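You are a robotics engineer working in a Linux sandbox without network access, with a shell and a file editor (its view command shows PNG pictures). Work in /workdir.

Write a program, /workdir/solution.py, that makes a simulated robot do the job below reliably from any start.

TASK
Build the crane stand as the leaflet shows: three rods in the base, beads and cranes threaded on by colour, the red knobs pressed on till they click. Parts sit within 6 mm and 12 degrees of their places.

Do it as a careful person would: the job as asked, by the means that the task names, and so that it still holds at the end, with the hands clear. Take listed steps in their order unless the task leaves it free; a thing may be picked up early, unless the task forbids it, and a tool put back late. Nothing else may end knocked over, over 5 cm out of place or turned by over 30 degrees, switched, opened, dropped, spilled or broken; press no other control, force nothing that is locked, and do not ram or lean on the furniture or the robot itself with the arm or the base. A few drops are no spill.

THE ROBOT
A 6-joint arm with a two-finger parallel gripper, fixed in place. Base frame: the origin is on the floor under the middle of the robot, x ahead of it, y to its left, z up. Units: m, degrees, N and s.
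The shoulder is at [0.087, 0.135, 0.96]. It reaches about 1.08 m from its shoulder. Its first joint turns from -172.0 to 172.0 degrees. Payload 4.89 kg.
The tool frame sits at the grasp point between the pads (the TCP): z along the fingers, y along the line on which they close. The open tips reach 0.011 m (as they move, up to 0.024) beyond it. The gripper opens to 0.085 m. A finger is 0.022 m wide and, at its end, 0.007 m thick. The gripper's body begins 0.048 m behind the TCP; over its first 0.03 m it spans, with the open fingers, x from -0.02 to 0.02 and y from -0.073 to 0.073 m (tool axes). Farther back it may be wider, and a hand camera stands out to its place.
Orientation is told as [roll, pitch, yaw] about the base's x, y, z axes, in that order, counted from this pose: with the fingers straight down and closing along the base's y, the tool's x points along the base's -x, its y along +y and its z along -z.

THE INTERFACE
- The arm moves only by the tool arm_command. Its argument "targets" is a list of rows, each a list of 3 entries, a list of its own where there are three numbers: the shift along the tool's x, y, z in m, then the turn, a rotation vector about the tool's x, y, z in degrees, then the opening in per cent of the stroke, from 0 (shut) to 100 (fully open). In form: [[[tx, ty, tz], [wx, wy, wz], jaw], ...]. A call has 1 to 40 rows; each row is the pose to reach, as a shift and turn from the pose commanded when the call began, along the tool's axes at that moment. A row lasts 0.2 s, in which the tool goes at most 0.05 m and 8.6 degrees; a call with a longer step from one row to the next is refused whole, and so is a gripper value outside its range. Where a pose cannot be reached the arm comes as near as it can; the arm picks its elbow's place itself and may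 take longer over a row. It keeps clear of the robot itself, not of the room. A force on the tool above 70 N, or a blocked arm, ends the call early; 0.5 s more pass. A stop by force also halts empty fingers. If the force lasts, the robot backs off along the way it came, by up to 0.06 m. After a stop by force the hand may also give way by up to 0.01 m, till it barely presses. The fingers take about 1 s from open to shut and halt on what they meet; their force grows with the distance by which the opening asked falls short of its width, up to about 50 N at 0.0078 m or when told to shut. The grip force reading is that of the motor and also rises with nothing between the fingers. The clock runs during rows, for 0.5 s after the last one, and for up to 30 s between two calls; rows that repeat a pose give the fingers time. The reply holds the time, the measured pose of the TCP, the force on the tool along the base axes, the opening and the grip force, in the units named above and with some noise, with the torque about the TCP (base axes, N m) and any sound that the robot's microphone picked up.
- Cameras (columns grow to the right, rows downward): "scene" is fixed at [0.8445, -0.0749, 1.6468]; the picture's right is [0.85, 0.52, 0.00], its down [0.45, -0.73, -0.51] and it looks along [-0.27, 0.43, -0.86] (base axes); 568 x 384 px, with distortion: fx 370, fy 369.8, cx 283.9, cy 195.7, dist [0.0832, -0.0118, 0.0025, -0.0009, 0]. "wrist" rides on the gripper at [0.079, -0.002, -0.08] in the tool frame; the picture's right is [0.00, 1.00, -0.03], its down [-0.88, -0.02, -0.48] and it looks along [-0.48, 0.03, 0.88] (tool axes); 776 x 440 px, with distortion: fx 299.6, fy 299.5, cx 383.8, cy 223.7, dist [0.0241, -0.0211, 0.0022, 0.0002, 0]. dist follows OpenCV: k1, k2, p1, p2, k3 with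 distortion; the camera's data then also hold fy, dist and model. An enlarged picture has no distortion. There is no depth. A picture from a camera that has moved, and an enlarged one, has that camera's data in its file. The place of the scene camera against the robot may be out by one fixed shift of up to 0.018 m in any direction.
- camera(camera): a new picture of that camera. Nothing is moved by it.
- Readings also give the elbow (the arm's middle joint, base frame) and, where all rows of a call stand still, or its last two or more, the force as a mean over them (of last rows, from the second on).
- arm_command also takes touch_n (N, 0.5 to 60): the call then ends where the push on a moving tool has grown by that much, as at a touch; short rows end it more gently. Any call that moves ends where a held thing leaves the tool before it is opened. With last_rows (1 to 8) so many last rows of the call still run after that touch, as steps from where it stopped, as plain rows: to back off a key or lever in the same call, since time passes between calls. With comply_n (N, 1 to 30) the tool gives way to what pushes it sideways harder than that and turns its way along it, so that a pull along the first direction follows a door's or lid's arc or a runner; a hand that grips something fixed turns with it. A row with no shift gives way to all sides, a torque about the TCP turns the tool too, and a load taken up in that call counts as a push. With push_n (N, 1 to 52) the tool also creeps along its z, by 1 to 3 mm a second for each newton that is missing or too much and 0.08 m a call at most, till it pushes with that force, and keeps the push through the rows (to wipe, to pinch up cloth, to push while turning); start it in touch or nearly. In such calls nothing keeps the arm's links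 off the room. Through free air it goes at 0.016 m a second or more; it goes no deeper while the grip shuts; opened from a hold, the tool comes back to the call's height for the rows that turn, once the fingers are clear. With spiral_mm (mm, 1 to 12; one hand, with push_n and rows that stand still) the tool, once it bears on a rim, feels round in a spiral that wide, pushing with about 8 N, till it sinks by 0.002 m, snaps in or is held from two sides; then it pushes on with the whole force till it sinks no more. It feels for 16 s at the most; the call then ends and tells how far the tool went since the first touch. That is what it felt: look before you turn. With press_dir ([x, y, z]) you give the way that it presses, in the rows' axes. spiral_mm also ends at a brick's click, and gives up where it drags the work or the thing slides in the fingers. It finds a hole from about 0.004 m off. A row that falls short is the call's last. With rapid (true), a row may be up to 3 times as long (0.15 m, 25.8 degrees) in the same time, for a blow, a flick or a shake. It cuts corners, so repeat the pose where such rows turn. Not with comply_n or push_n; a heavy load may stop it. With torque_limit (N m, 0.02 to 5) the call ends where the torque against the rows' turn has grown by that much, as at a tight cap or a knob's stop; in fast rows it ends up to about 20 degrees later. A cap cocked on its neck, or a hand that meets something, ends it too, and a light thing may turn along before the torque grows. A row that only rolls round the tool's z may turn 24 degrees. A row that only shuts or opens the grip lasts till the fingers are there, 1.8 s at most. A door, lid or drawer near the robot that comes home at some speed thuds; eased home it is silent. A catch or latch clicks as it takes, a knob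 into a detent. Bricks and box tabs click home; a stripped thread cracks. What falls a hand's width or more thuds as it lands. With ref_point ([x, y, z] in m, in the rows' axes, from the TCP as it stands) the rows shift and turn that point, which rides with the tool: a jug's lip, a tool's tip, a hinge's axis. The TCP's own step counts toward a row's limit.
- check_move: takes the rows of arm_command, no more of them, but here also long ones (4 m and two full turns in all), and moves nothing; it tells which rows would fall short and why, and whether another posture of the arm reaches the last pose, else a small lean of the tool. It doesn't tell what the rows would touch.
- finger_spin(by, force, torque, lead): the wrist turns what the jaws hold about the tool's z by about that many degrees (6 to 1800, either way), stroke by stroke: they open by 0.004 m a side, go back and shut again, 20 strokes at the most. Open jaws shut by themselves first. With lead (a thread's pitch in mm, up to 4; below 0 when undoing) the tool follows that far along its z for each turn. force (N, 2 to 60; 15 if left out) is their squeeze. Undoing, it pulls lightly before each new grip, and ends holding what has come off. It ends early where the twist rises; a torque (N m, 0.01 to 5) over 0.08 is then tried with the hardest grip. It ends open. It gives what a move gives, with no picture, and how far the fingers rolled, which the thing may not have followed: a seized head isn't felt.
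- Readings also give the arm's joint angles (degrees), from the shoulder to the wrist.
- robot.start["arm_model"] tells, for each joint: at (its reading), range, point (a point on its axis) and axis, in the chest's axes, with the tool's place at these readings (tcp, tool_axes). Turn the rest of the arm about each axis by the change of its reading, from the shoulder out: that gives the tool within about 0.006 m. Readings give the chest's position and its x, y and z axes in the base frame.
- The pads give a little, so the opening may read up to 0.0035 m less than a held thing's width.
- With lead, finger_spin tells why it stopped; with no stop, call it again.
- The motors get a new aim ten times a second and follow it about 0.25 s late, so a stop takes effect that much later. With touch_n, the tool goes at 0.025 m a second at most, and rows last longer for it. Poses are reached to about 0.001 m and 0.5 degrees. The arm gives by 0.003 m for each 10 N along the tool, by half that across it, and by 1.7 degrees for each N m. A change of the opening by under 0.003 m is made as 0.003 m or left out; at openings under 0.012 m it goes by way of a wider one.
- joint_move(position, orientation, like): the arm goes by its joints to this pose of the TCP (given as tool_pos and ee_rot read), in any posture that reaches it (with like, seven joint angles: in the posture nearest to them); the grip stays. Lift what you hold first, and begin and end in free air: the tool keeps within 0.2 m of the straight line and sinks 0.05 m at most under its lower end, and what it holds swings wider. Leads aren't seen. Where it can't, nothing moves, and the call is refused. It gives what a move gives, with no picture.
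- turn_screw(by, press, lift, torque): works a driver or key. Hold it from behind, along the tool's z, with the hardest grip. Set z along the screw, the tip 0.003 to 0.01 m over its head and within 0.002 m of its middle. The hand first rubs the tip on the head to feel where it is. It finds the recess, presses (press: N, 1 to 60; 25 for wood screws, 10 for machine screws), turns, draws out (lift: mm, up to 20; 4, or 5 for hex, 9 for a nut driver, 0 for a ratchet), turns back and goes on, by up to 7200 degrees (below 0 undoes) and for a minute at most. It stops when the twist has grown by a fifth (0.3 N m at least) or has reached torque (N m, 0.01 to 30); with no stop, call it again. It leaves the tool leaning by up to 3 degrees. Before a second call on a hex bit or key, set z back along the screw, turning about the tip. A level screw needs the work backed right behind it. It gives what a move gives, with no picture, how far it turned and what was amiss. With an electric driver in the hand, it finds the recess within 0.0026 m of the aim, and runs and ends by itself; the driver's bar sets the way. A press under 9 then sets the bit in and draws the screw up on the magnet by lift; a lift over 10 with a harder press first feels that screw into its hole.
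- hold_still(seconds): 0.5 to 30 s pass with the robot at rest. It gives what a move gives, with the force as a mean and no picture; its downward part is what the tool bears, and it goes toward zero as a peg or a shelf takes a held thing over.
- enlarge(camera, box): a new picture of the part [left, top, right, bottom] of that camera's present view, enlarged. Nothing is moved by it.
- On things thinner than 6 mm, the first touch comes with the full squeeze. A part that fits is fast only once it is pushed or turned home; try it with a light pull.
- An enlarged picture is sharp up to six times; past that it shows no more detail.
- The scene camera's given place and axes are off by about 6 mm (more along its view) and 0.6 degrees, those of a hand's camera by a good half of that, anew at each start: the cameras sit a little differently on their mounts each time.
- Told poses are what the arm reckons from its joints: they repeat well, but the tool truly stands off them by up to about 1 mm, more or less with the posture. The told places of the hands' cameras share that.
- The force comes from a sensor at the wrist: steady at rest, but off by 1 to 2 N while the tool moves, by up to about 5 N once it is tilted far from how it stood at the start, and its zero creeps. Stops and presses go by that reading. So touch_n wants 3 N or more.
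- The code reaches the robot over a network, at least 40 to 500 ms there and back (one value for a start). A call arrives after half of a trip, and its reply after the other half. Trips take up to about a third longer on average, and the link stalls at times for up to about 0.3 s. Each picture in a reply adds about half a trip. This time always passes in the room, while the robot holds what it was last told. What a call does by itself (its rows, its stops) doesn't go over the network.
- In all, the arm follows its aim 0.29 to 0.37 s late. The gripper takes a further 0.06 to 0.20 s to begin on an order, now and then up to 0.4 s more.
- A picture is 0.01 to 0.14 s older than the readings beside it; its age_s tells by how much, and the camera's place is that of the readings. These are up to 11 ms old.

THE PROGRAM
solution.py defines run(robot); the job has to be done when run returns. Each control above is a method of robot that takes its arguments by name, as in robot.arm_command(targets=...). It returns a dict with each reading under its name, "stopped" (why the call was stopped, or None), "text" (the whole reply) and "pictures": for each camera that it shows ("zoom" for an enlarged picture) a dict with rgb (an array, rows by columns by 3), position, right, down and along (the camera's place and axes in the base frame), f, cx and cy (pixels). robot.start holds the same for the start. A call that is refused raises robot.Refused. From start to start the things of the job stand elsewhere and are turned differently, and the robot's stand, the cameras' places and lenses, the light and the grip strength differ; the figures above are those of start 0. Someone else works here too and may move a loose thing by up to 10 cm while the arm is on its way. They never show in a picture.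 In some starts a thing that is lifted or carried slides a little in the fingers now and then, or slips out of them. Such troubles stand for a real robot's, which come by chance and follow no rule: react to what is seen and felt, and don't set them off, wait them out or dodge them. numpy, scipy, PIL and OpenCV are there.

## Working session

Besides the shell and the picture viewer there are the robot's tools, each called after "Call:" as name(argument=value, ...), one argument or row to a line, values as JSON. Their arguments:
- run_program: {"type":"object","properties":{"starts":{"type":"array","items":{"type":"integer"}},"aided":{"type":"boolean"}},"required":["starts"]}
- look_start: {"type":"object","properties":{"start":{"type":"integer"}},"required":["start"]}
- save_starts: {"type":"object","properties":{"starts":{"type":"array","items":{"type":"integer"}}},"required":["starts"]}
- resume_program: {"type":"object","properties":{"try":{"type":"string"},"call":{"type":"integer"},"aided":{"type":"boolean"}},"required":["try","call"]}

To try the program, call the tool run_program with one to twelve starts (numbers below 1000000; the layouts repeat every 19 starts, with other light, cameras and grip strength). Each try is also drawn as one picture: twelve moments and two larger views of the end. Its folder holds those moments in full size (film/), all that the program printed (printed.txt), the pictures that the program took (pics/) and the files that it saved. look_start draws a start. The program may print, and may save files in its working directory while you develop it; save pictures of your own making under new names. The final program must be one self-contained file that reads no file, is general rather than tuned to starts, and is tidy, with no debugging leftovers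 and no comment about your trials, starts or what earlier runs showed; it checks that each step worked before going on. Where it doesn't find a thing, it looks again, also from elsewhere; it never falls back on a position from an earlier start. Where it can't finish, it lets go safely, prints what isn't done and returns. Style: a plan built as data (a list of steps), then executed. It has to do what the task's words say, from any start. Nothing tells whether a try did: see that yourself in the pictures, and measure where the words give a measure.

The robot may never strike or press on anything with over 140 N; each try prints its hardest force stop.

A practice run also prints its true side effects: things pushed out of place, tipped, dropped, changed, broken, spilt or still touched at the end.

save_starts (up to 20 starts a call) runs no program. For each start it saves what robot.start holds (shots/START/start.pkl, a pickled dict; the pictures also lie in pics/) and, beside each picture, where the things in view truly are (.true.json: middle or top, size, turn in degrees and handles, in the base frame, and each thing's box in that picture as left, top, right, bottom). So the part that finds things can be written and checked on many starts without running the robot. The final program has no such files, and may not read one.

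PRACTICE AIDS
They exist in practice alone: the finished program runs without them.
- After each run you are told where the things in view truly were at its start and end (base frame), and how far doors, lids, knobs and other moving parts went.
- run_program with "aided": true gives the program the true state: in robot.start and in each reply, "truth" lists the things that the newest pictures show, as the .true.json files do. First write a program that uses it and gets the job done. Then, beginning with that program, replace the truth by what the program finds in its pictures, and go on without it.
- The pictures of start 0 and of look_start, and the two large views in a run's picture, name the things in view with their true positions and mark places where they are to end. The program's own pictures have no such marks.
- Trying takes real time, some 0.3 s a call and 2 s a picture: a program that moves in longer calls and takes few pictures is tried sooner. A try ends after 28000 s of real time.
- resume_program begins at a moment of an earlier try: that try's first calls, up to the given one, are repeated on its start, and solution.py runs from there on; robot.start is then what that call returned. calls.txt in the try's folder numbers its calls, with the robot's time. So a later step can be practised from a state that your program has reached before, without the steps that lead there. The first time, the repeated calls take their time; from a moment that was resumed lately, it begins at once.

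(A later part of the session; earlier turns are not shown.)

View /workdir/my/m.png

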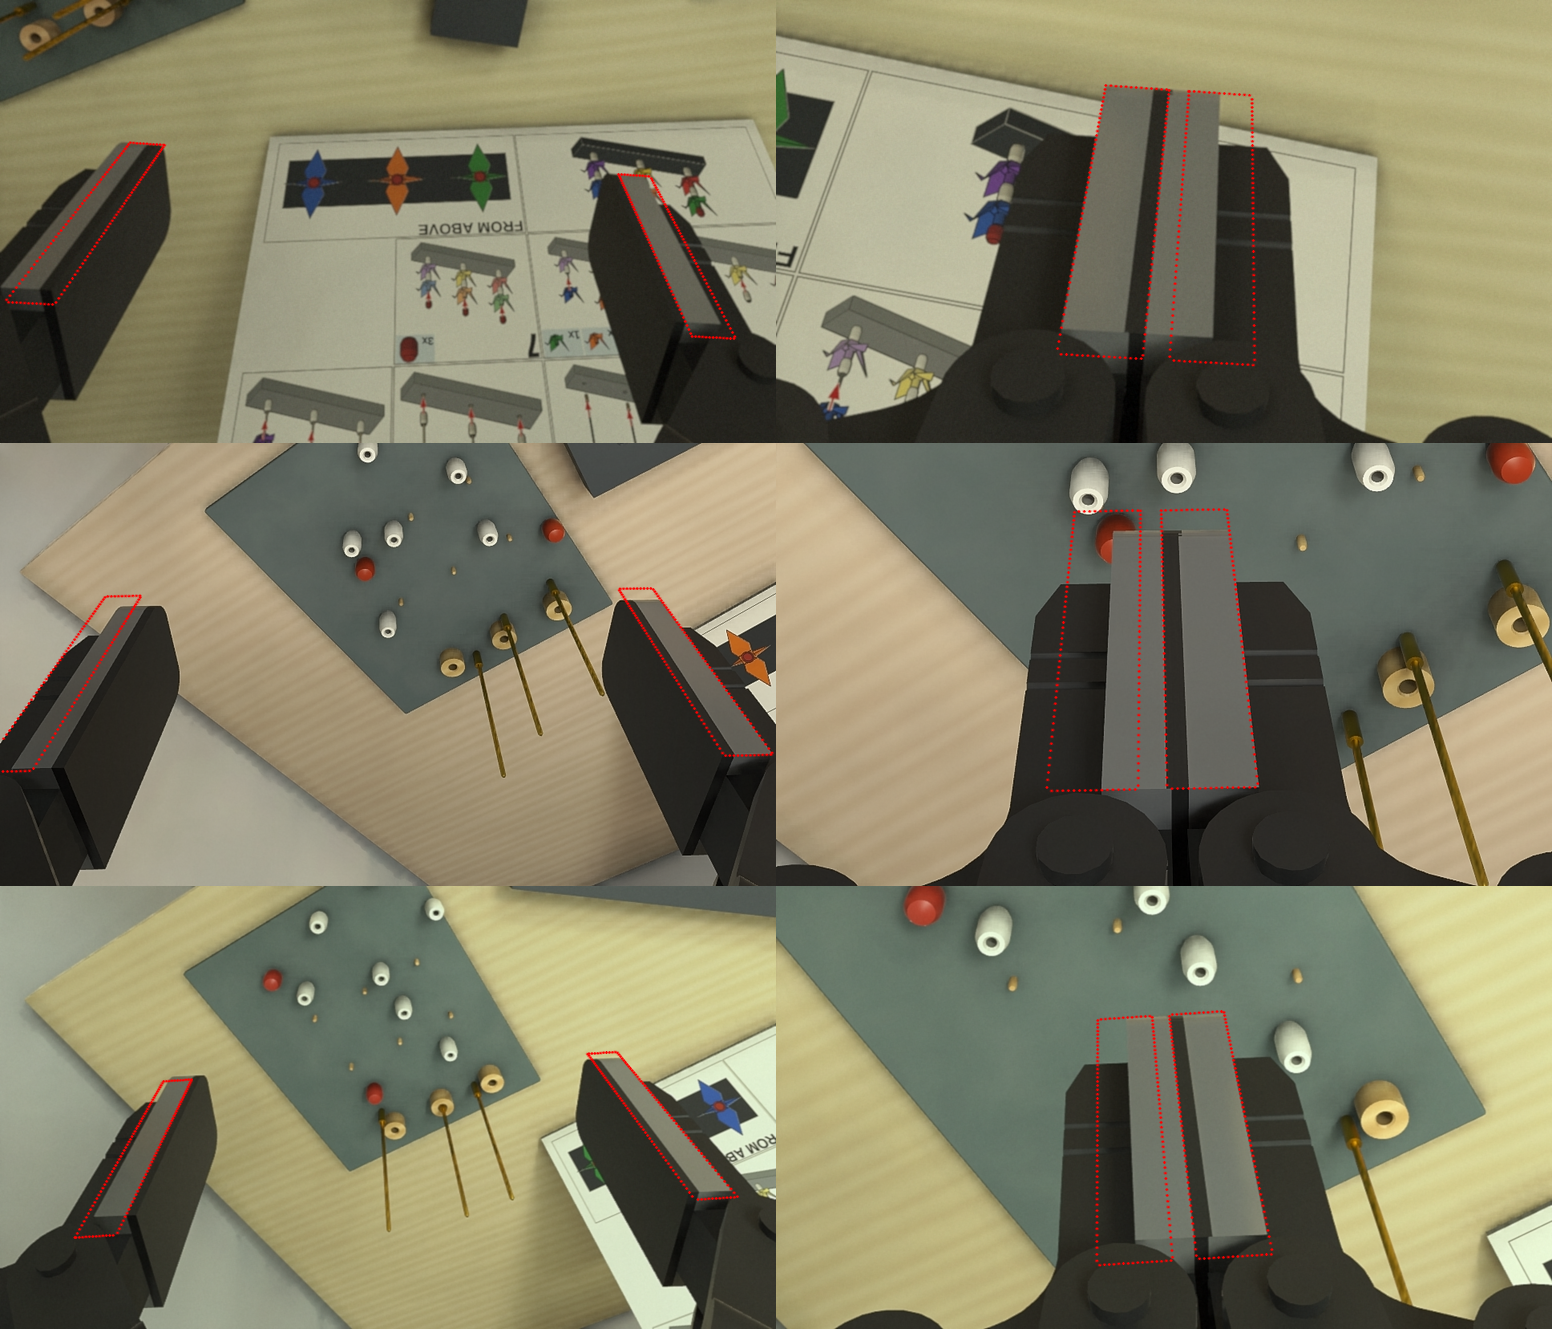

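```bash
cd /workdir && ls -la . src dev my && nproc && free -g
```

```text
.:
total 48
drwxr-xr-x  9 agent agent 4096 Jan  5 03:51 .
drwxr-xr-x 22 root  root  4096 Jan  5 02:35 ..
drwxr-xr-x  2 agent agent 4096 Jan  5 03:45 dev
drwxr-xr-x  2 agent agent 4096 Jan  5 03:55 my
drwxr-xr-x  2 agent agent 4096 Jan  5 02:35 pics
drwxr-xr-x 18 agent agent 4096 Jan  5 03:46 runs
drwxr-xr-x 27 agent agent 4096 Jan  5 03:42 shots
-rw-r--r--  1 agent agent 7706 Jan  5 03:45 solution.py
drwxr-xr-x  2 agent agent 4096 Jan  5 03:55 src
drwxr-xr-x  3 agent agent 4096 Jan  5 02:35 start0

dev:
total 44
drwxr-xr-x 2 agent agent 4096 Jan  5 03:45 .
drwxr-xr-x 9 agent agent 4096 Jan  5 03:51 ..
-rw-r--r-- 1 agent agent 3633 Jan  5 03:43 arm1.py
-rw-r--r-- 1 agent agent  930 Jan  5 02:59 e1.py
-rw-r--r-- 1 agent agent  792 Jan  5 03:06 e2.py
-rw-r--r-- 1 agent agent 3259 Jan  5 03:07 e3.py
-rw-r--r-- 1 agent agent 1897 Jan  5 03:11 e4.py
-rw-r--r-- 1 agent agent 1375 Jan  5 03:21 e5.py
-rw-r--r-- 1 agent agent 1191 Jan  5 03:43 e6.py
-rw-r--r-- 1 agent agent 1288 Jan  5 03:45 e7.py
-rw-r--r-- 1 agent agent 3522 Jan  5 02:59 lib0.py

my:
total 12860
drwxr-xr-x 2 agent agent    4096 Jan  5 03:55 .
drwxr-xr-x 9 agent agent    4096 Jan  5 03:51 ..
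-rw-r--r-- 1 agent agent    1720 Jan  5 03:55 common.py
-rw-r--r-- 1 agent agent 2477142 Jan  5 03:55 m.png
-rw-r--r-- 1 agent agent 1929570 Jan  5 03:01 m2.png
-rw-r--r-- 1 agent agent     611 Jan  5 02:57 mont.py
-rw-r--r-- 1 agent agent 2795793 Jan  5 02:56 scenes0.png
-rw-r--r-- 1 agent agent 2636725 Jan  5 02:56 scenes12.png
-rw-r--r-- 1 agent agent  440155 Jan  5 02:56 scenes18.png
-rw-r--r-- 1 agent agent 2850740 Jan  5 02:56 scenes6.png
-rw-r--r-- 1 agent agent     947 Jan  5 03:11 t2.py
-rw-r--r-- 1 agent agent     497 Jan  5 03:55 t_pads.py
-rw-r--r-- 1 agent agent    2480 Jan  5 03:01 tri1.py

src:
total 32
drwxr-xr-x 2 agent agent 4096 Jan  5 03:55 .
drwxr-xr-x 9 agent agent 4096 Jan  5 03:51 ..
-rw-r--r-- 1 agent agent 2785 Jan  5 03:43 a_geom.py
-rw-r--r-- 1 agent agent 6941 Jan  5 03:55 b_shapes.py
-rw-r--r-- 1 agent agent 9817 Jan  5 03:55 c_vision.py
2
               total        used        free      shared  buff/cache   available
Mem:               3           0           3           0           0           3
Swap:              0           0           0
```

```bash
cd /workdir && cat src/a_geom.py src/b_shapes.py
```

```text
"""Builds the crane stand that the leaflet shows.

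The wrist camera finds the base and the parts and reads the cranes' colours off
the leaflet. The job is then written down as a list of steps, and each step is
carried out and checked before the next one begins.
"""
import itertools
from dataclasses import dataclass

import cv2
import numpy as np
from scipy.optimize import linear_sum_assignment
from scipy.spatial.transform import Rotation

MM = 0.001
X_AXIS, Y_AXIS, UP = np.eye(3)


class Setback(Exception):
    """An attempt went wrong in a way that a new attempt may put right."""


class CannotFinish(Exception):
    """The job cannot be carried on."""


# ---------------------------------------------------------------- geometry

def norm(v):
    return np.linalg.norm(v, axis=-1)


def unit(v):
    v = np.asarray(v, float)
    return v / np.maximum(norm(v), 1e-12)[..., None]


def wrap(degrees):
    return (degrees + 180.0) % 360.0 - 180.0


def bearing(v):
    return np.degrees(np.arctan2(v[..., 1], v[..., 0]))


def heading(degrees):
    a = np.radians(degrees)
    return np.stack([np.cos(a), np.sin(a), np.zeros_like(a)], -1)


def angle_between(a, b):
    return np.degrees(np.arccos(np.clip(np.sum(unit(a) * unit(b), -1), -1, 1)))


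def pose(position=(0, 0, 0), axes=None):
    """A 4 x 4 matrix for a place and an orientation."""
    T = np.eye(4)
    T[:3, 3] = position
    if axes is not None:
        T[:3, :3] = axes
    return T


def turn(axis, degrees):
    return pose(axes=Rotation.from_rotvec(unit(axis) * np.radians(degrees)).as_matrix())


def inverse(T):
    return pose(-T[:3, :3].T @ T[:3, 3], T[:3, :3].T)


def apply(T, points):
    return np.asarray(points, float) @ T[:3, :3].T + T[:3, 3]


def shifted(T, offset):
    return pose(T[:3, 3] + offset, T[:3, :3])


def swing(a, b):
    """The smallest rotation (3 x 3) that takes direction a to direction b."""
    axis = np.cross(a, b)
    if norm(axis) < 1e-9:
        axis = np.cross(a, [0.36, 0.48, 0.8])
    return turn(axis, angle_between(a, b))[:3, :3]


def turn_vector(R):
    return Rotation.from_matrix(R).as_rotvec(degrees=True)


def line_points(a, b, spacing):
    a, b = np.asarray(a, float), np.asarray(b, float)
    return np.linspace(a, b, int(np.ceil(norm(b - a) / spacing)) + 1)


def meet_rays(origins, directions):
    """The point nearest to a set of rays."""
    across = np.eye(3) - directions[:, :, None] * directions[:, None, :]
    return np.linalg.solve(across.sum(0) + 1e-9 * np.eye(3),
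                           np.einsum("nij,nj->i", across, origins))


def hand_axes(camera_side, tilt=0.0):
    """Fingers down, camera toward a bearing; a positive tilt lifts the camera."""
    return (turn(UP, camera_side) @ turn(X_AXIS, 180) @ turn(Y_AXIS, tilt))[:3, :3]


# ---------------------------------------------------------------- shapes
# Sizes are in mm at scale 1; the kit's true scale is measured on the base.

BASE_SIZE = (300.0, 70.3, 26.6)
HOLE_PITCH, HOLE_DEPTH = 111.8, 19.0
LENGTH = {"rod": 140.0, "bead": 24.7, "crane": 30.0, "knob": 19.7, "ring": 15.0}
GRIP_WIDTH = {"rod": 3.6, "bead": 15.0, "crane": 10.7, "knob": 17.0}
FOOT_LENGTH = 19.0
PROFILES = {
    "rod": [(0, 0), (3.0, 0), (3.8, 1), (3.8, FOOT_LENGTH), (1.8, FOOT_LENGTH),
            (1.8, 138.2), (0.9, 140), (0, 140)],
    "bead": [(2.4, 0.9), (3.3, 0), (6, 0), (7.5, 6.2), (7.5, 18.5), (6, 24.7),
             (3.3, 24.7), (2.4, 23.8), (2.4, 0.9)],
    "knob": [(0, 0), (6.4, 0), (8.5, 5), (8.5, 14.7), (6.4, 19.7), (0, 19.7)],
    "ring": [(4.2, 0), (12, 0), (12, 15), (5, 15), (4.2, 14), (4.2, 0)],
}
CRANE_HUES = {"red": 0.0, "orange": 26.0, "yellow": 52.0, "green": 120.0,
              "blue": 218.0, "purple": 276.0}
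BRASS_HUE = 42.0


class Shape:
    """A triangle mesh that tells which of its edges a camera sees."""

    def __init__(self, triangles_mm, scale=1.0):
        corners = np.round(np.asarray(triangles_mm, float), 4)
        area = norm(np.cross(corners[:, 1] - corners[:, 0], corners[:, 2] - corners[:, 0]))
        self.triangles = corners[area > 1e-6] * MM * scale
        self.vertices, index = np.unique(self.triangles.reshape(-1, 3), axis=0,
                                         return_inverse=True)
        flanks = {}
        for a, b, c in index.reshape(-1, 3).tolist():
            for i, j, k in ((a, b, c), (b, c, a), (c, a, b)):
                flanks.setdefault((min(i, j), max(i, j)), []).append(k)
        self.edges = self.vertices[[[i, j, k[0], k[-1]] for (i, j), k in flanks.items()]]
        a, b, c, d = self.edges.transpose(1, 0, 2)
        self.sharp = angle_between(np.cross(b - a, c - a), np.cross(d - a, b - a)) > 35

    def hides(self, eye, points, slack=0.4 * MM):
        """Which of the points lie behind the mesh as seen from the eye."""
        a, b, c = (self.triangles - eye).transpose(1, 0, 2)
        volume = np.sum(np.cross(a, b) * c, 1)
        rays = unit(points - eye)
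        u, v, w = (rays @ (np.cross(p, q).T * np.sign(volume))
                   for p, q in ((a, b), (b, c), (c, a)))
        behind = (u + v + w) * (norm(points - eye) - slack)[:, None] > np.abs(volume)
        return ((u >= 0) & (v >= 0) & (w >= 0) & behind).any(1)

    def outline(self, eye, count):
        """Points on the visible edges, the directions across them (into the
        shape), and whether each lies on the rim against the background."""
        a, b, c, d = (self.edges - eye).transpose(1, 0, 2)
        across = unit(np.cross(a, b))
        across *= np.where(np.sum(across * c, 1) < 0, -1, 1)[:, None]
        contour = np.sum(across * d, 1) > 0
        length = np.cumsum(norm(unit(a) - unit(b)) * (contour | self.sharp))
        marks = (np.arange(count) + 0.5) / count * length[-1]
        edge = np.searchsorted(length, marks)
        share = (length[edge] - marks) / np.diff(length, prepend=0)[edge]
        points = eye + a[edge] + share[:, None] * (b[edge] - a[edge])
        seen = ~self.hides(eye, points)
        points, across = points[seen], across[edge][seen]
        return points, across, ~self.hides(eye, points - 0.3 * MM * across, slack=-1.0)

    def surface(self, spacing):
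        """Points spread over the mesh."""
        clouds = []
        for a, b, c in self.triangles:
            n = int(np.ceil(max(norm(b - a), norm(c - a), norm(c - b)) / spacing))
            u, v = np.mgrid[:n + 1, :n + 1].reshape(2, -1, 1) / n
            clouds.append((a + u * (b - a) + v * (c - a))[(u + v)[:, 0] < 1.001])
        cloud = np.vstack([self.vertices] + clouds)
        return cloud[np.unique(np.round(cloud / spacing), axis=0, return_index=True)[1]]


def quad(a, b, c, d):
    return [[a, b, c], [a, c, d]]


def lathe(profile, centre=(0, 0, 0), sides=36):
    spokes = heading(np.arange(sides + 1) * 360 / sides)
    rings = [centre + r * spokes + z * UP for r, z in profile]
    return [t for low, high in zip(rings, rings[1:]) for k in range(sides)
            for t in quad(low[k], low[k + 1], high[k + 1], high[k])]


def cuboid(low, high):
    c = list(itertools.product(*zip(low, high)))
    faces = ((0, 1, 3, 2), (4, 5, 7, 6), (0, 1, 5, 4), (2, 3, 7, 6), (0, 2, 6, 4), (1, 3, 7, 5))
    return [t for face in faces for t in quad(*(c[k] for k in face))]


def crane_mesh():
    """Origin at the lower end of the tube, head toward +x."""
    mesh = lathe([(5.35, 13), (5.35, 30), (3.3, 30), (2.4, 29.1), (2.4, 13)], sides=24)
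    for y in (1, -1):
        wing_tip = (0, 51.1 * y, 25.7)
        mesh.append([(-14.9, 17 * y, 18.6), (14.9, 17 * y, 18.6), wing_tip])
        mesh += quad((-10.6, 6.8 * y, 10.8), (10.6, 6.8 * y, 10.8),
                     (14.9, 17 * y, 18.6), (-14.9, 17 * y, 18.6))
        mesh += quad((-10.6, 6.8 * y, 10.8), (10.6, 6.8 * y, 10.8),
                     (6.5, 6.8 * y, 0), (-6.5, 6.8 * y, 0))
        mesh.append([(-10.6, 6.8 * y, 10.8), (10.6, 6.8 * y, 10.8), (0, 0, 14)])
        for x, end in ((1, (30.5, 0, 38.8)), (-1, (-38.3, 0, 44.8))):
            root, flank = (10.6 * x, 6.8 * y, 10.8), (11.5 * x, 4.2 * y, 8.5)
            nape, knee, heel = (10.6 * x, 0, 13), (17.2 * x, 0, 5.1), (6.5 * x, 6.8 * y, 0)
            mesh += [[root, nape, (0, 0, 14)], [root, nape, flank], [root, flank, heel],
                     [heel, flank, knee], [nape, flank, end], [knee, flank, end]]
    return mesh + [[(30.5, 0, 38.8), (40.6, 0, 31.5), (28.5, 0, 34.5)]]


def base_mesh():
    """Origin in the middle of the top face, length along x."""
    length, width, height = BASE_SIZE
    return cuboid((-length / 2, -width / 2, -height), (length / 2, width / 2, 0))


def hole_mesh():
    return lathe([(5.35, 0), (4, -1.35), (4, -HOLE_DEPTH)])


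def finger_reach(gap):
    """How far the fingertips stand out beyond the TCP at this opening (m)."""
    return 0.024 - 0.057 * (1 - np.sqrt(1 - (gap / 0.114 - 0.1045) ** 2))


def finger_boxes(gap):
    """Boxes (mm, tool frame) round each pad, the finger's back and its links."""
    h, t = gap / 2 / MM, finger_reach(gap) / MM
    boxes = np.array([[(-11, h, t - 37.5), (11, h + 7.5, t)],
                      [(-8, h + 7, t - 42), (8, h + 16.5, t - 6)],
                      [(-20, h + 2, t - 60), (20, h + 34, t - 40)],
                      [(-20, min(h + 2, 14), -78), (20, 60 + 0.31 * h, t - 56)]])
    return np.concatenate([boxes, np.sort(boxes * (1, -1, 1), axis=1)])


def pad_mesh(inner, tip):
    """The grey sides of both pads, which the wrist camera faces."""
    return [t for y in (1, -1) for t in quad(
        (11, inner * y, tip), (11, (inner + PAD_SIDE[0]) * y, tip),
        (11, (inner + PAD_SIDE[0]) * y, tip - PAD_SIDE[1]), (11, inner * y, tip - PAD_SIDE[1]))]


PAD_SIDE = (6.35, 37.0)
PADS_SHUT, PADS_OPEN = (1.0, 23.2), (43.5, 10.2)
```

```bash
cd /workdir && cat src/c_vision.py dev/arm1.py my/common.py my/t_pads.py
```

```text
# ---------------------------------------------------------------- pictures

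class Picture:
    """A wrist picture without distortion, and where camera and hand stood."""

    def __init__(self, shot, camera, hand, gap):
        self.rgb, self.f = shot["rgb"], shot["f"]
        self.centre = np.array([shot["cx"], shot["cy"]])
        if "dist" in shot:
            lens = np.array([[self.f, 0, shot["cx"]], [0, shot["fy"], shot["cy"]], [0, 0, 1]])
            square = lens.copy()
            square[1, 1] = self.f
            maps = cv2.initUndistortRectifyMap(lens, np.array(shot["dist"], float), None, square,
                                               self.rgb.shape[1::-1], cv2.CV_32FC1)
            self.rgb = cv2.remap(self.rgb, *maps, cv2.INTER_CUBIC, borderMode=cv2.BORDER_REPLICATE)
        self.size = np.array(self.rgb.shape[1::-1])
        self.camera, self.hand, self.gap = camera, hand, gap
        self.smooth = cv2.GaussianBlur(self.rgb.astype(np.float32), (0, 0), 1.0)
        self.fingers = Shape([t for low, high in finger_boxes(gap)
                              for t in cuboid(low - 0.3, high + 0.3)])

    @property
    def eye(self):
        return self.camera[:3, 3]

    def project(self, points):
        p = apply(inverse(self.camera), points)
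        return self.centre + self.f * p[..., :2] / np.maximum(p[..., 2:], 1e-3)

    def rays(self, pixels):
        flat = (np.asarray(pixels, float) - self.centre) / self.f
        return unit(np.insert(flat, 2, 1, axis=-1)) @ self.camera[:3, :3].T

    def on_level(self, pixels, height):
        rays = self.rays(pixels)
        return self.eye + rays * (height - self.eye[2]) / np.minimum(rays[..., 2:], -1e-3)

    def pixels_per_metre(self, point):
        return self.f / max(apply(inverse(self.camera), point)[2], 0.02)

    def frames(self, pixels, margin=2):
        return ((pixels >= margin) & (pixels < self.size - 1 - margin)).all(-1)

    def shows(self, points, margin=2):
        """Which points are in the picture and not behind a finger."""
        points = np.atleast_2d(points)
        return self.frames(self.project(points), margin) & ~self.fingers.hides(
            apply(inverse(self.hand), self.eye), apply(inverse(self.hand), points))

    def silhouette(self, shape, place):
        mask = np.zeros(self.rgb.shape[:2], np.uint8)
        for corners in np.clip(self.project(apply(place, shape.triangles)), -8000, 8000):
            cv2.fillConvexPoly(mask, np.round(corners).astype(np.int32), 1)
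        return mask

    def clear(self):
        """1 where no finger is in the way."""
        return 1 - cv2.dilate(self.silhouette(self.fingers, self.hand), np.ones((7, 7)))

    def likeness(self, hue, spread=14.0):
        """How much each pixel looks like a strong colour of this hue, 0 to 1."""
        h, s, v = cv2.split(cv2.cvtColor(self.smooth, cv2.COLOR_RGB2HSV))
        return (np.clip(2 - np.abs(wrap(h - hue)) / spread * 1.5, 0, 1)
                * np.clip((s - 0.38) / 0.2, 0, 1) * np.clip(v / 15 - 1, 0, 1)).astype(np.float32)


def sample(image, pixels):
    """The image's values at these (sub)pixels."""
    flat = np.asarray(pixels, np.float32).reshape(-1, 2)
    grid = np.resize(flat, (len(flat) // 1024 + 1, 1024, 2))
    values = cv2.remap(image, grid, None, cv2.INTER_LINEAR, borderMode=cv2.BORDER_REPLICATE)
    values = values.reshape((-1,) + image.shape[2:])[:len(flat)]
    return values.reshape(np.shape(pixels)[:-1] + image.shape[2:])


# ---------------------------------------------------------------- fitting shapes to pictures

@dataclass
class Fit:
    place: np.ndarray
    score: float
    scale: float = 1.0


class Match:
    """The edges of one shape, laid over one picture."""

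    def __init__(self, shape, picture, hue=None, covered=None):
        self.shape, self.picture, self.covered = shape, picture, covered
        self.colour = None if hue is None else picture.likeness(hue, 20.0)
        self.points = self.pixels = self.normals = self.rim = None

    def lay(self, place, count=260):
        picture = self.picture
        points, across, rim = self.shape.outline(
            apply(np.linalg.inv(place), picture.eye), count)
        world = apply(place, points)
        keep = self.visible(world)
        self.points, self.rim = points[keep], rim[keep]
        self.pixels = picture.project(world[keep])
        along = np.cross(across[keep] @ place[:3, :3].T, unit(world[keep] - picture.eye))
        self.normals = unit(picture.project(world[keep] + MM * along) - self.pixels) @ [[0, 1], [-1, 0]]

    def visible(self, points):
        keep = self.picture.shows(points)
        return keep & ~self.covered(self.picture, points) if self.covered else keep

    def strength(self, pixels):
        """Edge contrast at pixels (points by tries), raw and as a merit from 0 to 1."""
        normals, image = self.normals[:, None], self.picture.smooth
        tangents = normals[..., ::-1] * (1, -1)
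        contrast = norm(sample(image, pixels + normals) - sample(image, pixels - normals))
        askew = norm(sample(image, pixels + tangents) - sample(image, pixels - tangents))
        clean = np.maximum(contrast - askew, 0)
        merit = clean / (clean + 10)
        if self.colour is not None:
            rise = sample(self.colour, pixels + 3 * normals) - sample(self.colour, pixels - 4 * normals)
            merit *= np.where(self.rim[:, None], 0.45 + 0.55 * np.clip(2 * rise, -0.5, 1), 1)
        return contrast, merit

    def slide(self, reach):
        """The best shifts in the picture within reach pixels, with their merits."""
        steps = np.arange(-int(reach / 2), int(reach / 2) + 1) * 2.0
        shifts = np.stack(np.meshgrid(steps, steps), -1)
        merit = self.strength(self.pixels[:, None] + shifts.reshape(-1, 2))[1].mean(0)
        best = np.argmax(merit)
        return shifts.reshape(-1, 2)[best], merit[best]

    def snap(self, reach):
        """Each point's offset to the likeliest edge across it, and that edge's merit."""
        offsets = np.arange(-int(reach) - 1, int(reach) + 2)
        contrast, merit = self.strength(
            self.pixels[:, None] + offsets[:, None] * self.normals[:, None])
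        left, mid, right = contrast[:, :-2], contrast[:, 1:-1], contrast[:, 2:]
        merit = merit[:, 1:-1] * ((mid >= left) & (mid > right))
        pick = (np.arange(len(merit)),
                np.argmax(merit * np.exp(-0.7 * (offsets[1:-1] / reach) ** 2), 1))
        fraction = (right - left) / np.maximum(2 * (2 * mid - left - right), 1e-6)
        return offsets[1:-1][pick[1]] + np.clip(fraction[pick], -1, 1), merit[pick]


def refine(matches, guess, shift_sd, turn_sd, reaches=(10, 5, 3, 2), frame=None, scale_sd=0.0):
    """Moves a shape from a guessed place until its edges lie on the pictures' edges.

    shift_sd (m) and turn_sd (degrees) say how far off the guess may be along and
    about the axes of `frame`, which by default are the base's, at the shape's origin.
    """
    frame = pose(guess[:3, 3]) if frame is None else frame
    spread = np.r_[np.broadcast_to(shift_sd, 3), np.radians(np.broadcast_to(turn_sd, 3)), scale_sd]
    local, state = inverse(frame) @ guess, np.zeros(7)

    def moved():
        x = state * spread
        return pose(x[:3], Rotation.from_rotvec(x[3:6]).as_matrix() * (1 + x[6])) @ local

    for reach in reaches:
        planes = []
        for match in matches:
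            match.lay(frame @ moved())
            if len(match.points) < 8:
                continue
            offset, merit = match.snap(reach)
            picture, found = match.picture, match.pixels + offset[:, None] * match.normals
            normal = unit(np.cross(picture.rays(found),
                                   picture.rays(found + match.normals[:, ::-1] * (1, -1))))
            depth = apply(inverse(picture.camera) @ frame @ moved(), match.points)[:, 2:]
            normal = normal @ frame[:3, :3] * picture.f / depth
            planes.append((match.points, normal, normal @ apply(inverse(frame), picture.eye), merit))
        if not planes:
            return Fit(guess, 0.0)
        points, normal, level, merit = (np.concatenate(column) for column in zip(*planes))
        for softness in (reach, reach / 2, reach / 4, reach / 4):
            at = apply(moved(), points)
            miss, lever = np.sum(normal * at, 1) - level, at - (state * spread)[:3]
            slope = np.c_[normal, np.cross(lever, normal), np.sum(lever * normal, 1)] * spread
            weighted = slope.T * merit ** 2 / (1 + (miss / softness) ** 2) ** 2
            state -= np.linalg.solve(weighted @ slope + np.eye(7), weighted @ miss + state)
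    place, scale = frame @ moved(), 1 + state[6] * scale_sd
    score = np.mean(np.minimum(2 * merit, 1) * (np.abs(miss) < 1.5))
    return Fit(pose(place[:3, 3], place[:3, :3] / scale), score, scale)


class PadMatch(Match):
    def visible(self, points):
        return self.picture.frames(self.picture.project(points))


def fit_pads(open_picture, shut_picture):
    """Where the pads are seen, in pictures whose camera is given in the tool frame."""
    matches = [PadMatch(Shape(pad_mesh(*PADS_OPEN)), open_picture),
               PadMatch(Shape(pad_mesh(*PADS_SHUT)), shut_picture)]
    middle = np.array([0.011, 0, 0.005])
    sight, fits = middle - shut_picture.eye, []
    for stretch in np.linspace(0.92, 1.08, 5):
        guess = pose((stretch - 1) * sight)
        matches[1].lay(guess, 80)
        shift, _ = matches[1].slide(0.011 * shut_picture.pixels_per_metre(middle))
        ray = shut_picture.rays(shut_picture.project(middle) + shift)
        fits.append(refine(matches, pose(ray * norm(sight) * stretch - sight), 3 * MM, 0.4,
                           (10, 8, 5, 3, 2)))
    return max(fits, key=lambda fit: fit.score)


import pickle, time
class Kinematics:
    def __init__(self, start):
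        model = start["arm_model"]
        chest = np.array(start["chest position"])
        points, axes = np.array(model["point"]) + chest, np.array(model["axis"])
        across = unit(axes[1])
        wrist = points[5] + axes[5] * ((points[6] - points[5]) @ axes[5])
        self.hub = points[0]
        self.upper, self.fore, self.link = (norm(np.cross(b - a, across)) for a, b in ((points[1], points[3]), (points[3], points[4]), (points[4], wrist)))
        self.side = (wrist - self.hub) @ across
        self.hand = norm(np.array(model["tcp"]) + chest - wrist)
    def solve(self, T):
        T = np.asarray(T).reshape(-1, 4, 4)
        x, z = T[:, :3, 0], T[:, :3, 2]
        wrist = T[:, :3, 3] - self.hand * z
        arm = wrist - self.hub
        q1 = bearing(arm) - np.degrees(np.arcsin(np.clip(self.side / norm(arm[:, :2]), -1, 1)))
        out, across = heading(q1), heading(q1 + 90)
        link = unit(np.cross(z, across))
        arm = arm - self.link * link
        r, h = np.sum(arm * out, 1), arm[:, 2]
        bend = np.arccos(np.clip((r * r + h * h - self.upper ** 2 - self.fore ** 2) / (2 * self.upper * self.fore), -1, 1))
        lean = np.arctan2(r, h) - np.arctan2(self.fore * np.sin(bend), self.upper + self.fore * np.cos(bend))
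        q4 = np.degrees(lean + bend + np.arctan2(link[:, 2], np.sum(link * out, 1)))
        q6 = np.degrees(np.arctan2(np.sum(np.cross(x, link) * z, 1), -np.sum(link * x, 1)))
        return np.stack([q1, np.degrees(lean), np.degrees(bend), q4, angle_between(across, z), q6], 1)
class Arm:
    def __init__(s,robot):
        s.robot=robot; s.kin=Kinematics(robot.start); s.read(robot.start); s.aim=s.at.copy(); s.jaw=100.; s.log=[]
        w=s.w=robot.start['pictures']['wrist']
        s.mount=inverse(s.at)@pose(w['position'],np.array([w['right'],w['down'],w['along']]).T)
    def read(s,r):
        s.last=r; s.at=pose(r['tool_pos'],Rotation.from_euler('xyz',r['ee_rot'],degrees=True).as_matrix()@np.diag([-1,1,-1.])); return r
    def glide(s,A,B,step=0.04):
        q=s.kin.solve([A,B]); spin=(q[1,0]-q[0,0])-(q[1,5]-q[0,5])
        spin+=wrap(bearing(B[:3,1])-bearing(A[:3,1])-spin)
        rest=turn_vector((turn(UP,spin)@A)[:3,:3].T@B[:3,:3])
        n=int(max(1,np.ceil(norm(B[:3,3]-A[:3,3])/step),np.ceil((abs(spin)+norm(rest))/8)))
        return [pose(A[:3,3]+(B[:3,3]-A[:3,3])*t,(turn(UP,spin*t)@A@turn(rest,norm(rest)*t))[:3,:3]) for t in np.arange(1,n+1)/n]
    def move(s,B,gap=None,hold=0,step=0.04,say=True):
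        if gap is not None: s.jaw=gap/0.085*100
        P=s.glide(s.aim,B,step)+[B]*hold
        for i in range(0,len(P),40):
            inv=inverse(s.aim); rows=[]
            for T in P[i:i+40]:
                D=inv@T; rows.append([D[:3,3].round(6).tolist(),turn_vector(D[:3,:3]).round(4).tolist(),s.jaw])
            r=s.read(s.robot.arm_command(targets=rows)); s.aim=P[i:i+40][-1]
        if say: print('err',((s.at-s.aim)[:3,3]*1000).round(1),turn_vector(s.at[:3,:3]@s.aim[:3,:3].T).round(2),(s.kin.solve(s.at)[0]-np.delete(r['joint angles'],2)).round(1),r['stopped'])
    def shot(s,name,uv=None,k=1):
        if k==1: pic=s.robot.camera(camera='wrist')['pictures']['wrist']
        else:
            a,b=388/k,220/k; u=np.clip(uv[0],a,776-a); v=np.clip(uv[1],b,440-b)
            pic=s.robot.enlarge(camera='wrist',box=[int(u-a),int(v-b),int(u+a),int(v+b)])['pictures']['zoom']
        s.log.append(dict(name=name,pic=pic,at=s.at,gap=s.last['finger_gap']))
    def px(s,Xtool):
        q=apply(inverse(s.mount),Xtool); return s.w['f']*q[:2]/q[2]+[s.w['cx'],s.w['cy']]
import glob,pickle,json,time,sys
_src=''.join(open(f).read() for f in sorted(glob.glob('/workdir/src/*.py')))
open('/tmp/allsrc.py','w').write(_src)
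exec(compile(_src,'/tmp/allsrc.py','exec'))
np.set_printoptions(precision=2,suppress=True,linewidth=160)
def told(w): return pose(w['position'],Rotation.from_matrix(np.array([w['right'],w['down'],w['along']]).T).as_matrix())
def load(run):
    D=pickle.load(open(run+'/log.pkl','rb')); L=D['log'] if isinstance(D,dict) else D
    L=[l for l in L if not l.get('scene')]
    for l in L:
        if 'at' not in l: l['at']=pose(l['p'],l['R'])
    Ms=np.array([inverse(l['at'])@told(l['pic']) for l in L])
    mount=pose(Ms[:,:3,3].mean(0),Rotation.from_matrix(Ms[:,:3,:3]).mean().as_matrix())
    return L,mount
def mk(l,mount,true):
    hand=told(l['pic'])@inverse(mount); return Picture(l['pic'],hand@true,hand,l['gap'])
def draw(m,place,im=None,col=(0,0,255),k=1):
    if im is None: im=cv2.resize(m.picture.rgb[:,:,::-1],None,fx=k,fy=k,interpolation=cv2.INTER_CUBIC)
    m.lay(place)
    for p,n,r in zip(m.pixels,m.normals,m.rim):
        cv2.circle(im,tuple(np.round(((p+.5)*k-.5)*16).astype(int)),12,col if r else (255,0,255),-1,cv2.LINE_AA,4)
    return im
def grid(ims,cols,out='/workdir/my/m.png',k=1):
    ims=[cv2.resize(i,None,fx=k,fy=k,interpolation=cv2.INTER_AREA) for i in ims]
    H=max(i.shape[0] for i in ims);W=max(i.shape[1] for i in ims)
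    M=np.zeros(((len(ims)+cols-1)//cols*H,cols*W,3),np.uint8)
    for j,im in enumerate(ims): M[j//cols*H:j//cols*H+im.shape[0],j%cols*W:j%cols*W+im.shape[1]]=im if im.ndim==3 else im[...,None]
    cv2.imwrite(out,M)
def truth(n): return json.load(open(f'/workdir/shots/{n%19}/pics/000_scene.true.json'))['things']
from common import *
ims=[]
for run in sorted(glob.glob('/workdir/runs/01[01]_*')):
    L,mount=load(run); N={l['name']:l for l in L}
    P=[Picture(N[n]['pic'],mount,np.eye(4),N[n]['gap']) for n in('pads_open','pads_shut')]
    t=time.time(); f=fit_pads(*P)
    print(run[-10:],round(f.score,2),f.place[:3,3]*1000,turn_vector(f.place[:3,:3]),mount[:3,3]*1000,round(time.time()-t,1))
    ims+=[draw(PadMatch(Shape(pad_mesh(*g)),p),f.place) for g,p in zip((PADS_OPEN,PADS_SHUT),P)]
grid(ims[:6],2)
```

```bash
cd /workdir/my && python t_pads.py; cat ../dev/e7.py; cat ../start0/pics/000_wrist.json
```

```text
10_start13 0.41 [-1.91  0.1   4.63] [ 0.29 -0.05  0.19] [ 79.56   1.55 -82.84] 0.7
011_start0 0.49 [ 7.27 -1.05 -3.31] [-0.12 -0.14  0.15] [ 79.18  -0.64 -78.97] 0.6
11_start12 0.53 [ 3.14  0.51 -4.75] [ 0.02 -0.2  -1.64] [ 81.29  -3.86 -84.81] 0.4
11_start16 0.43 [-2.59 -0.67  2.54] [-0.18  0.04 -1.45] [ 83.58   6.06 -79.38] 0.5
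011_start2 0.45 [-1.62  0.09  6.68] [ 0.01  0.03 -0.26] [ 76.92   6.34 -82.07] 0.6
011_start4 0.5 [-2.27  1.71 -0.52] [ 0.04 -0.07 -0.07] [ 80.34   1.02 -84.46] 0.6
011_start6 0.48 [  1.94   1.19 -11.82] [-0.05  0.04 -0.26] [ 79.86   3.98 -81.45] 0.6
011_start7 0.45 [  4.58   1.25 -10.18] [ 0.23 -0.19 -1.57] [ 82.1    6.39 -81.53] 0.5
011_start9 0.38 [1.37 0.69 3.75] [ 0.28 -0.06 -1.24] [ 75.32   3.23 -79.94] 0.5
def run(robot):
    A=Arm(robot); hub=A.kin.hub*[1,1,0]
    c=robot.start['pictures']['scene']
    X=c['position']+c['along']*(0.78-c['position'][2])/c['along'][2]-hub
    az=bearing(X)
    def cam_at(P,R): return pose(P-R@A.mount[:3,3],R)
    def mv(T,**k): A.move(T,say=False,**k)
    def look(X,a,el,d,k,name,off=12):
        mv(cam_at(X+d*(heading(a)*np.cos(np.radians(el))+UP*np.sin(np.radians(el))),hand_axes(a,el-62-off)))
        A.shot(name,A.px(apply(inverse(A.at),X)),k)
    mv(pose([*A.at[:2,3],1.12],A.at[:3,:3]))
    for d in (-30,-15,0,15,30):
        mv(cam_at(hub+0.5*heading(az+d+3)+[0,0,1.22],hand_axes(az+d+183,2))); A.shot('over')
    mv(cam_at(hub+0.5*heading(az+3)+[0,0,1.15],hand_axes(az+183,-32))); A.shot('leaf'); A.shot('leafz',[388,140],2)
    mv(cam_at(hub+0.5*heading(az-25)+[0,0,1.2],hand_axes(az+155,0)))
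    A.shot('pads_open',A.px([0.011,0,-0.005]),1.9)
    mv(A.aim,gap=0); A.shot('pads_shut',A.px([0.011,0,0.005]),4)
    mv(A.aim,gap=0.085)
    P=np.array([t['centre'] for t in robot.start['truth'] if 'bead' in t['name'] or 'rod' in t['name']])
    X=(P.max(0)+P.min(0))/2; X[2]=0.77
    b=bearing(X-hub)+180
    for d in (-40,0,40): look(X,b+d,62 if d else 72,0.4,1.7,'search')
    pickle.dump(dict(log=A.log,start=robot.start),open('log.pkl','wb'))
{"position": [0.5279, 0.0271, 1.1412], "right": [0.0021, 0.9995, 0.0293], "down": [0.8767, -0.0159, 0.4808], "along": [0.4811, 0.0247, -0.8764], "f": 299.6, "cx": 383.8, "cy": 223.7, "fy": 299.5, "dist": [0.0241, -0.0211, 0.0022, 0.0002, 0], "model": "radial", "age_s": 0.044}
```

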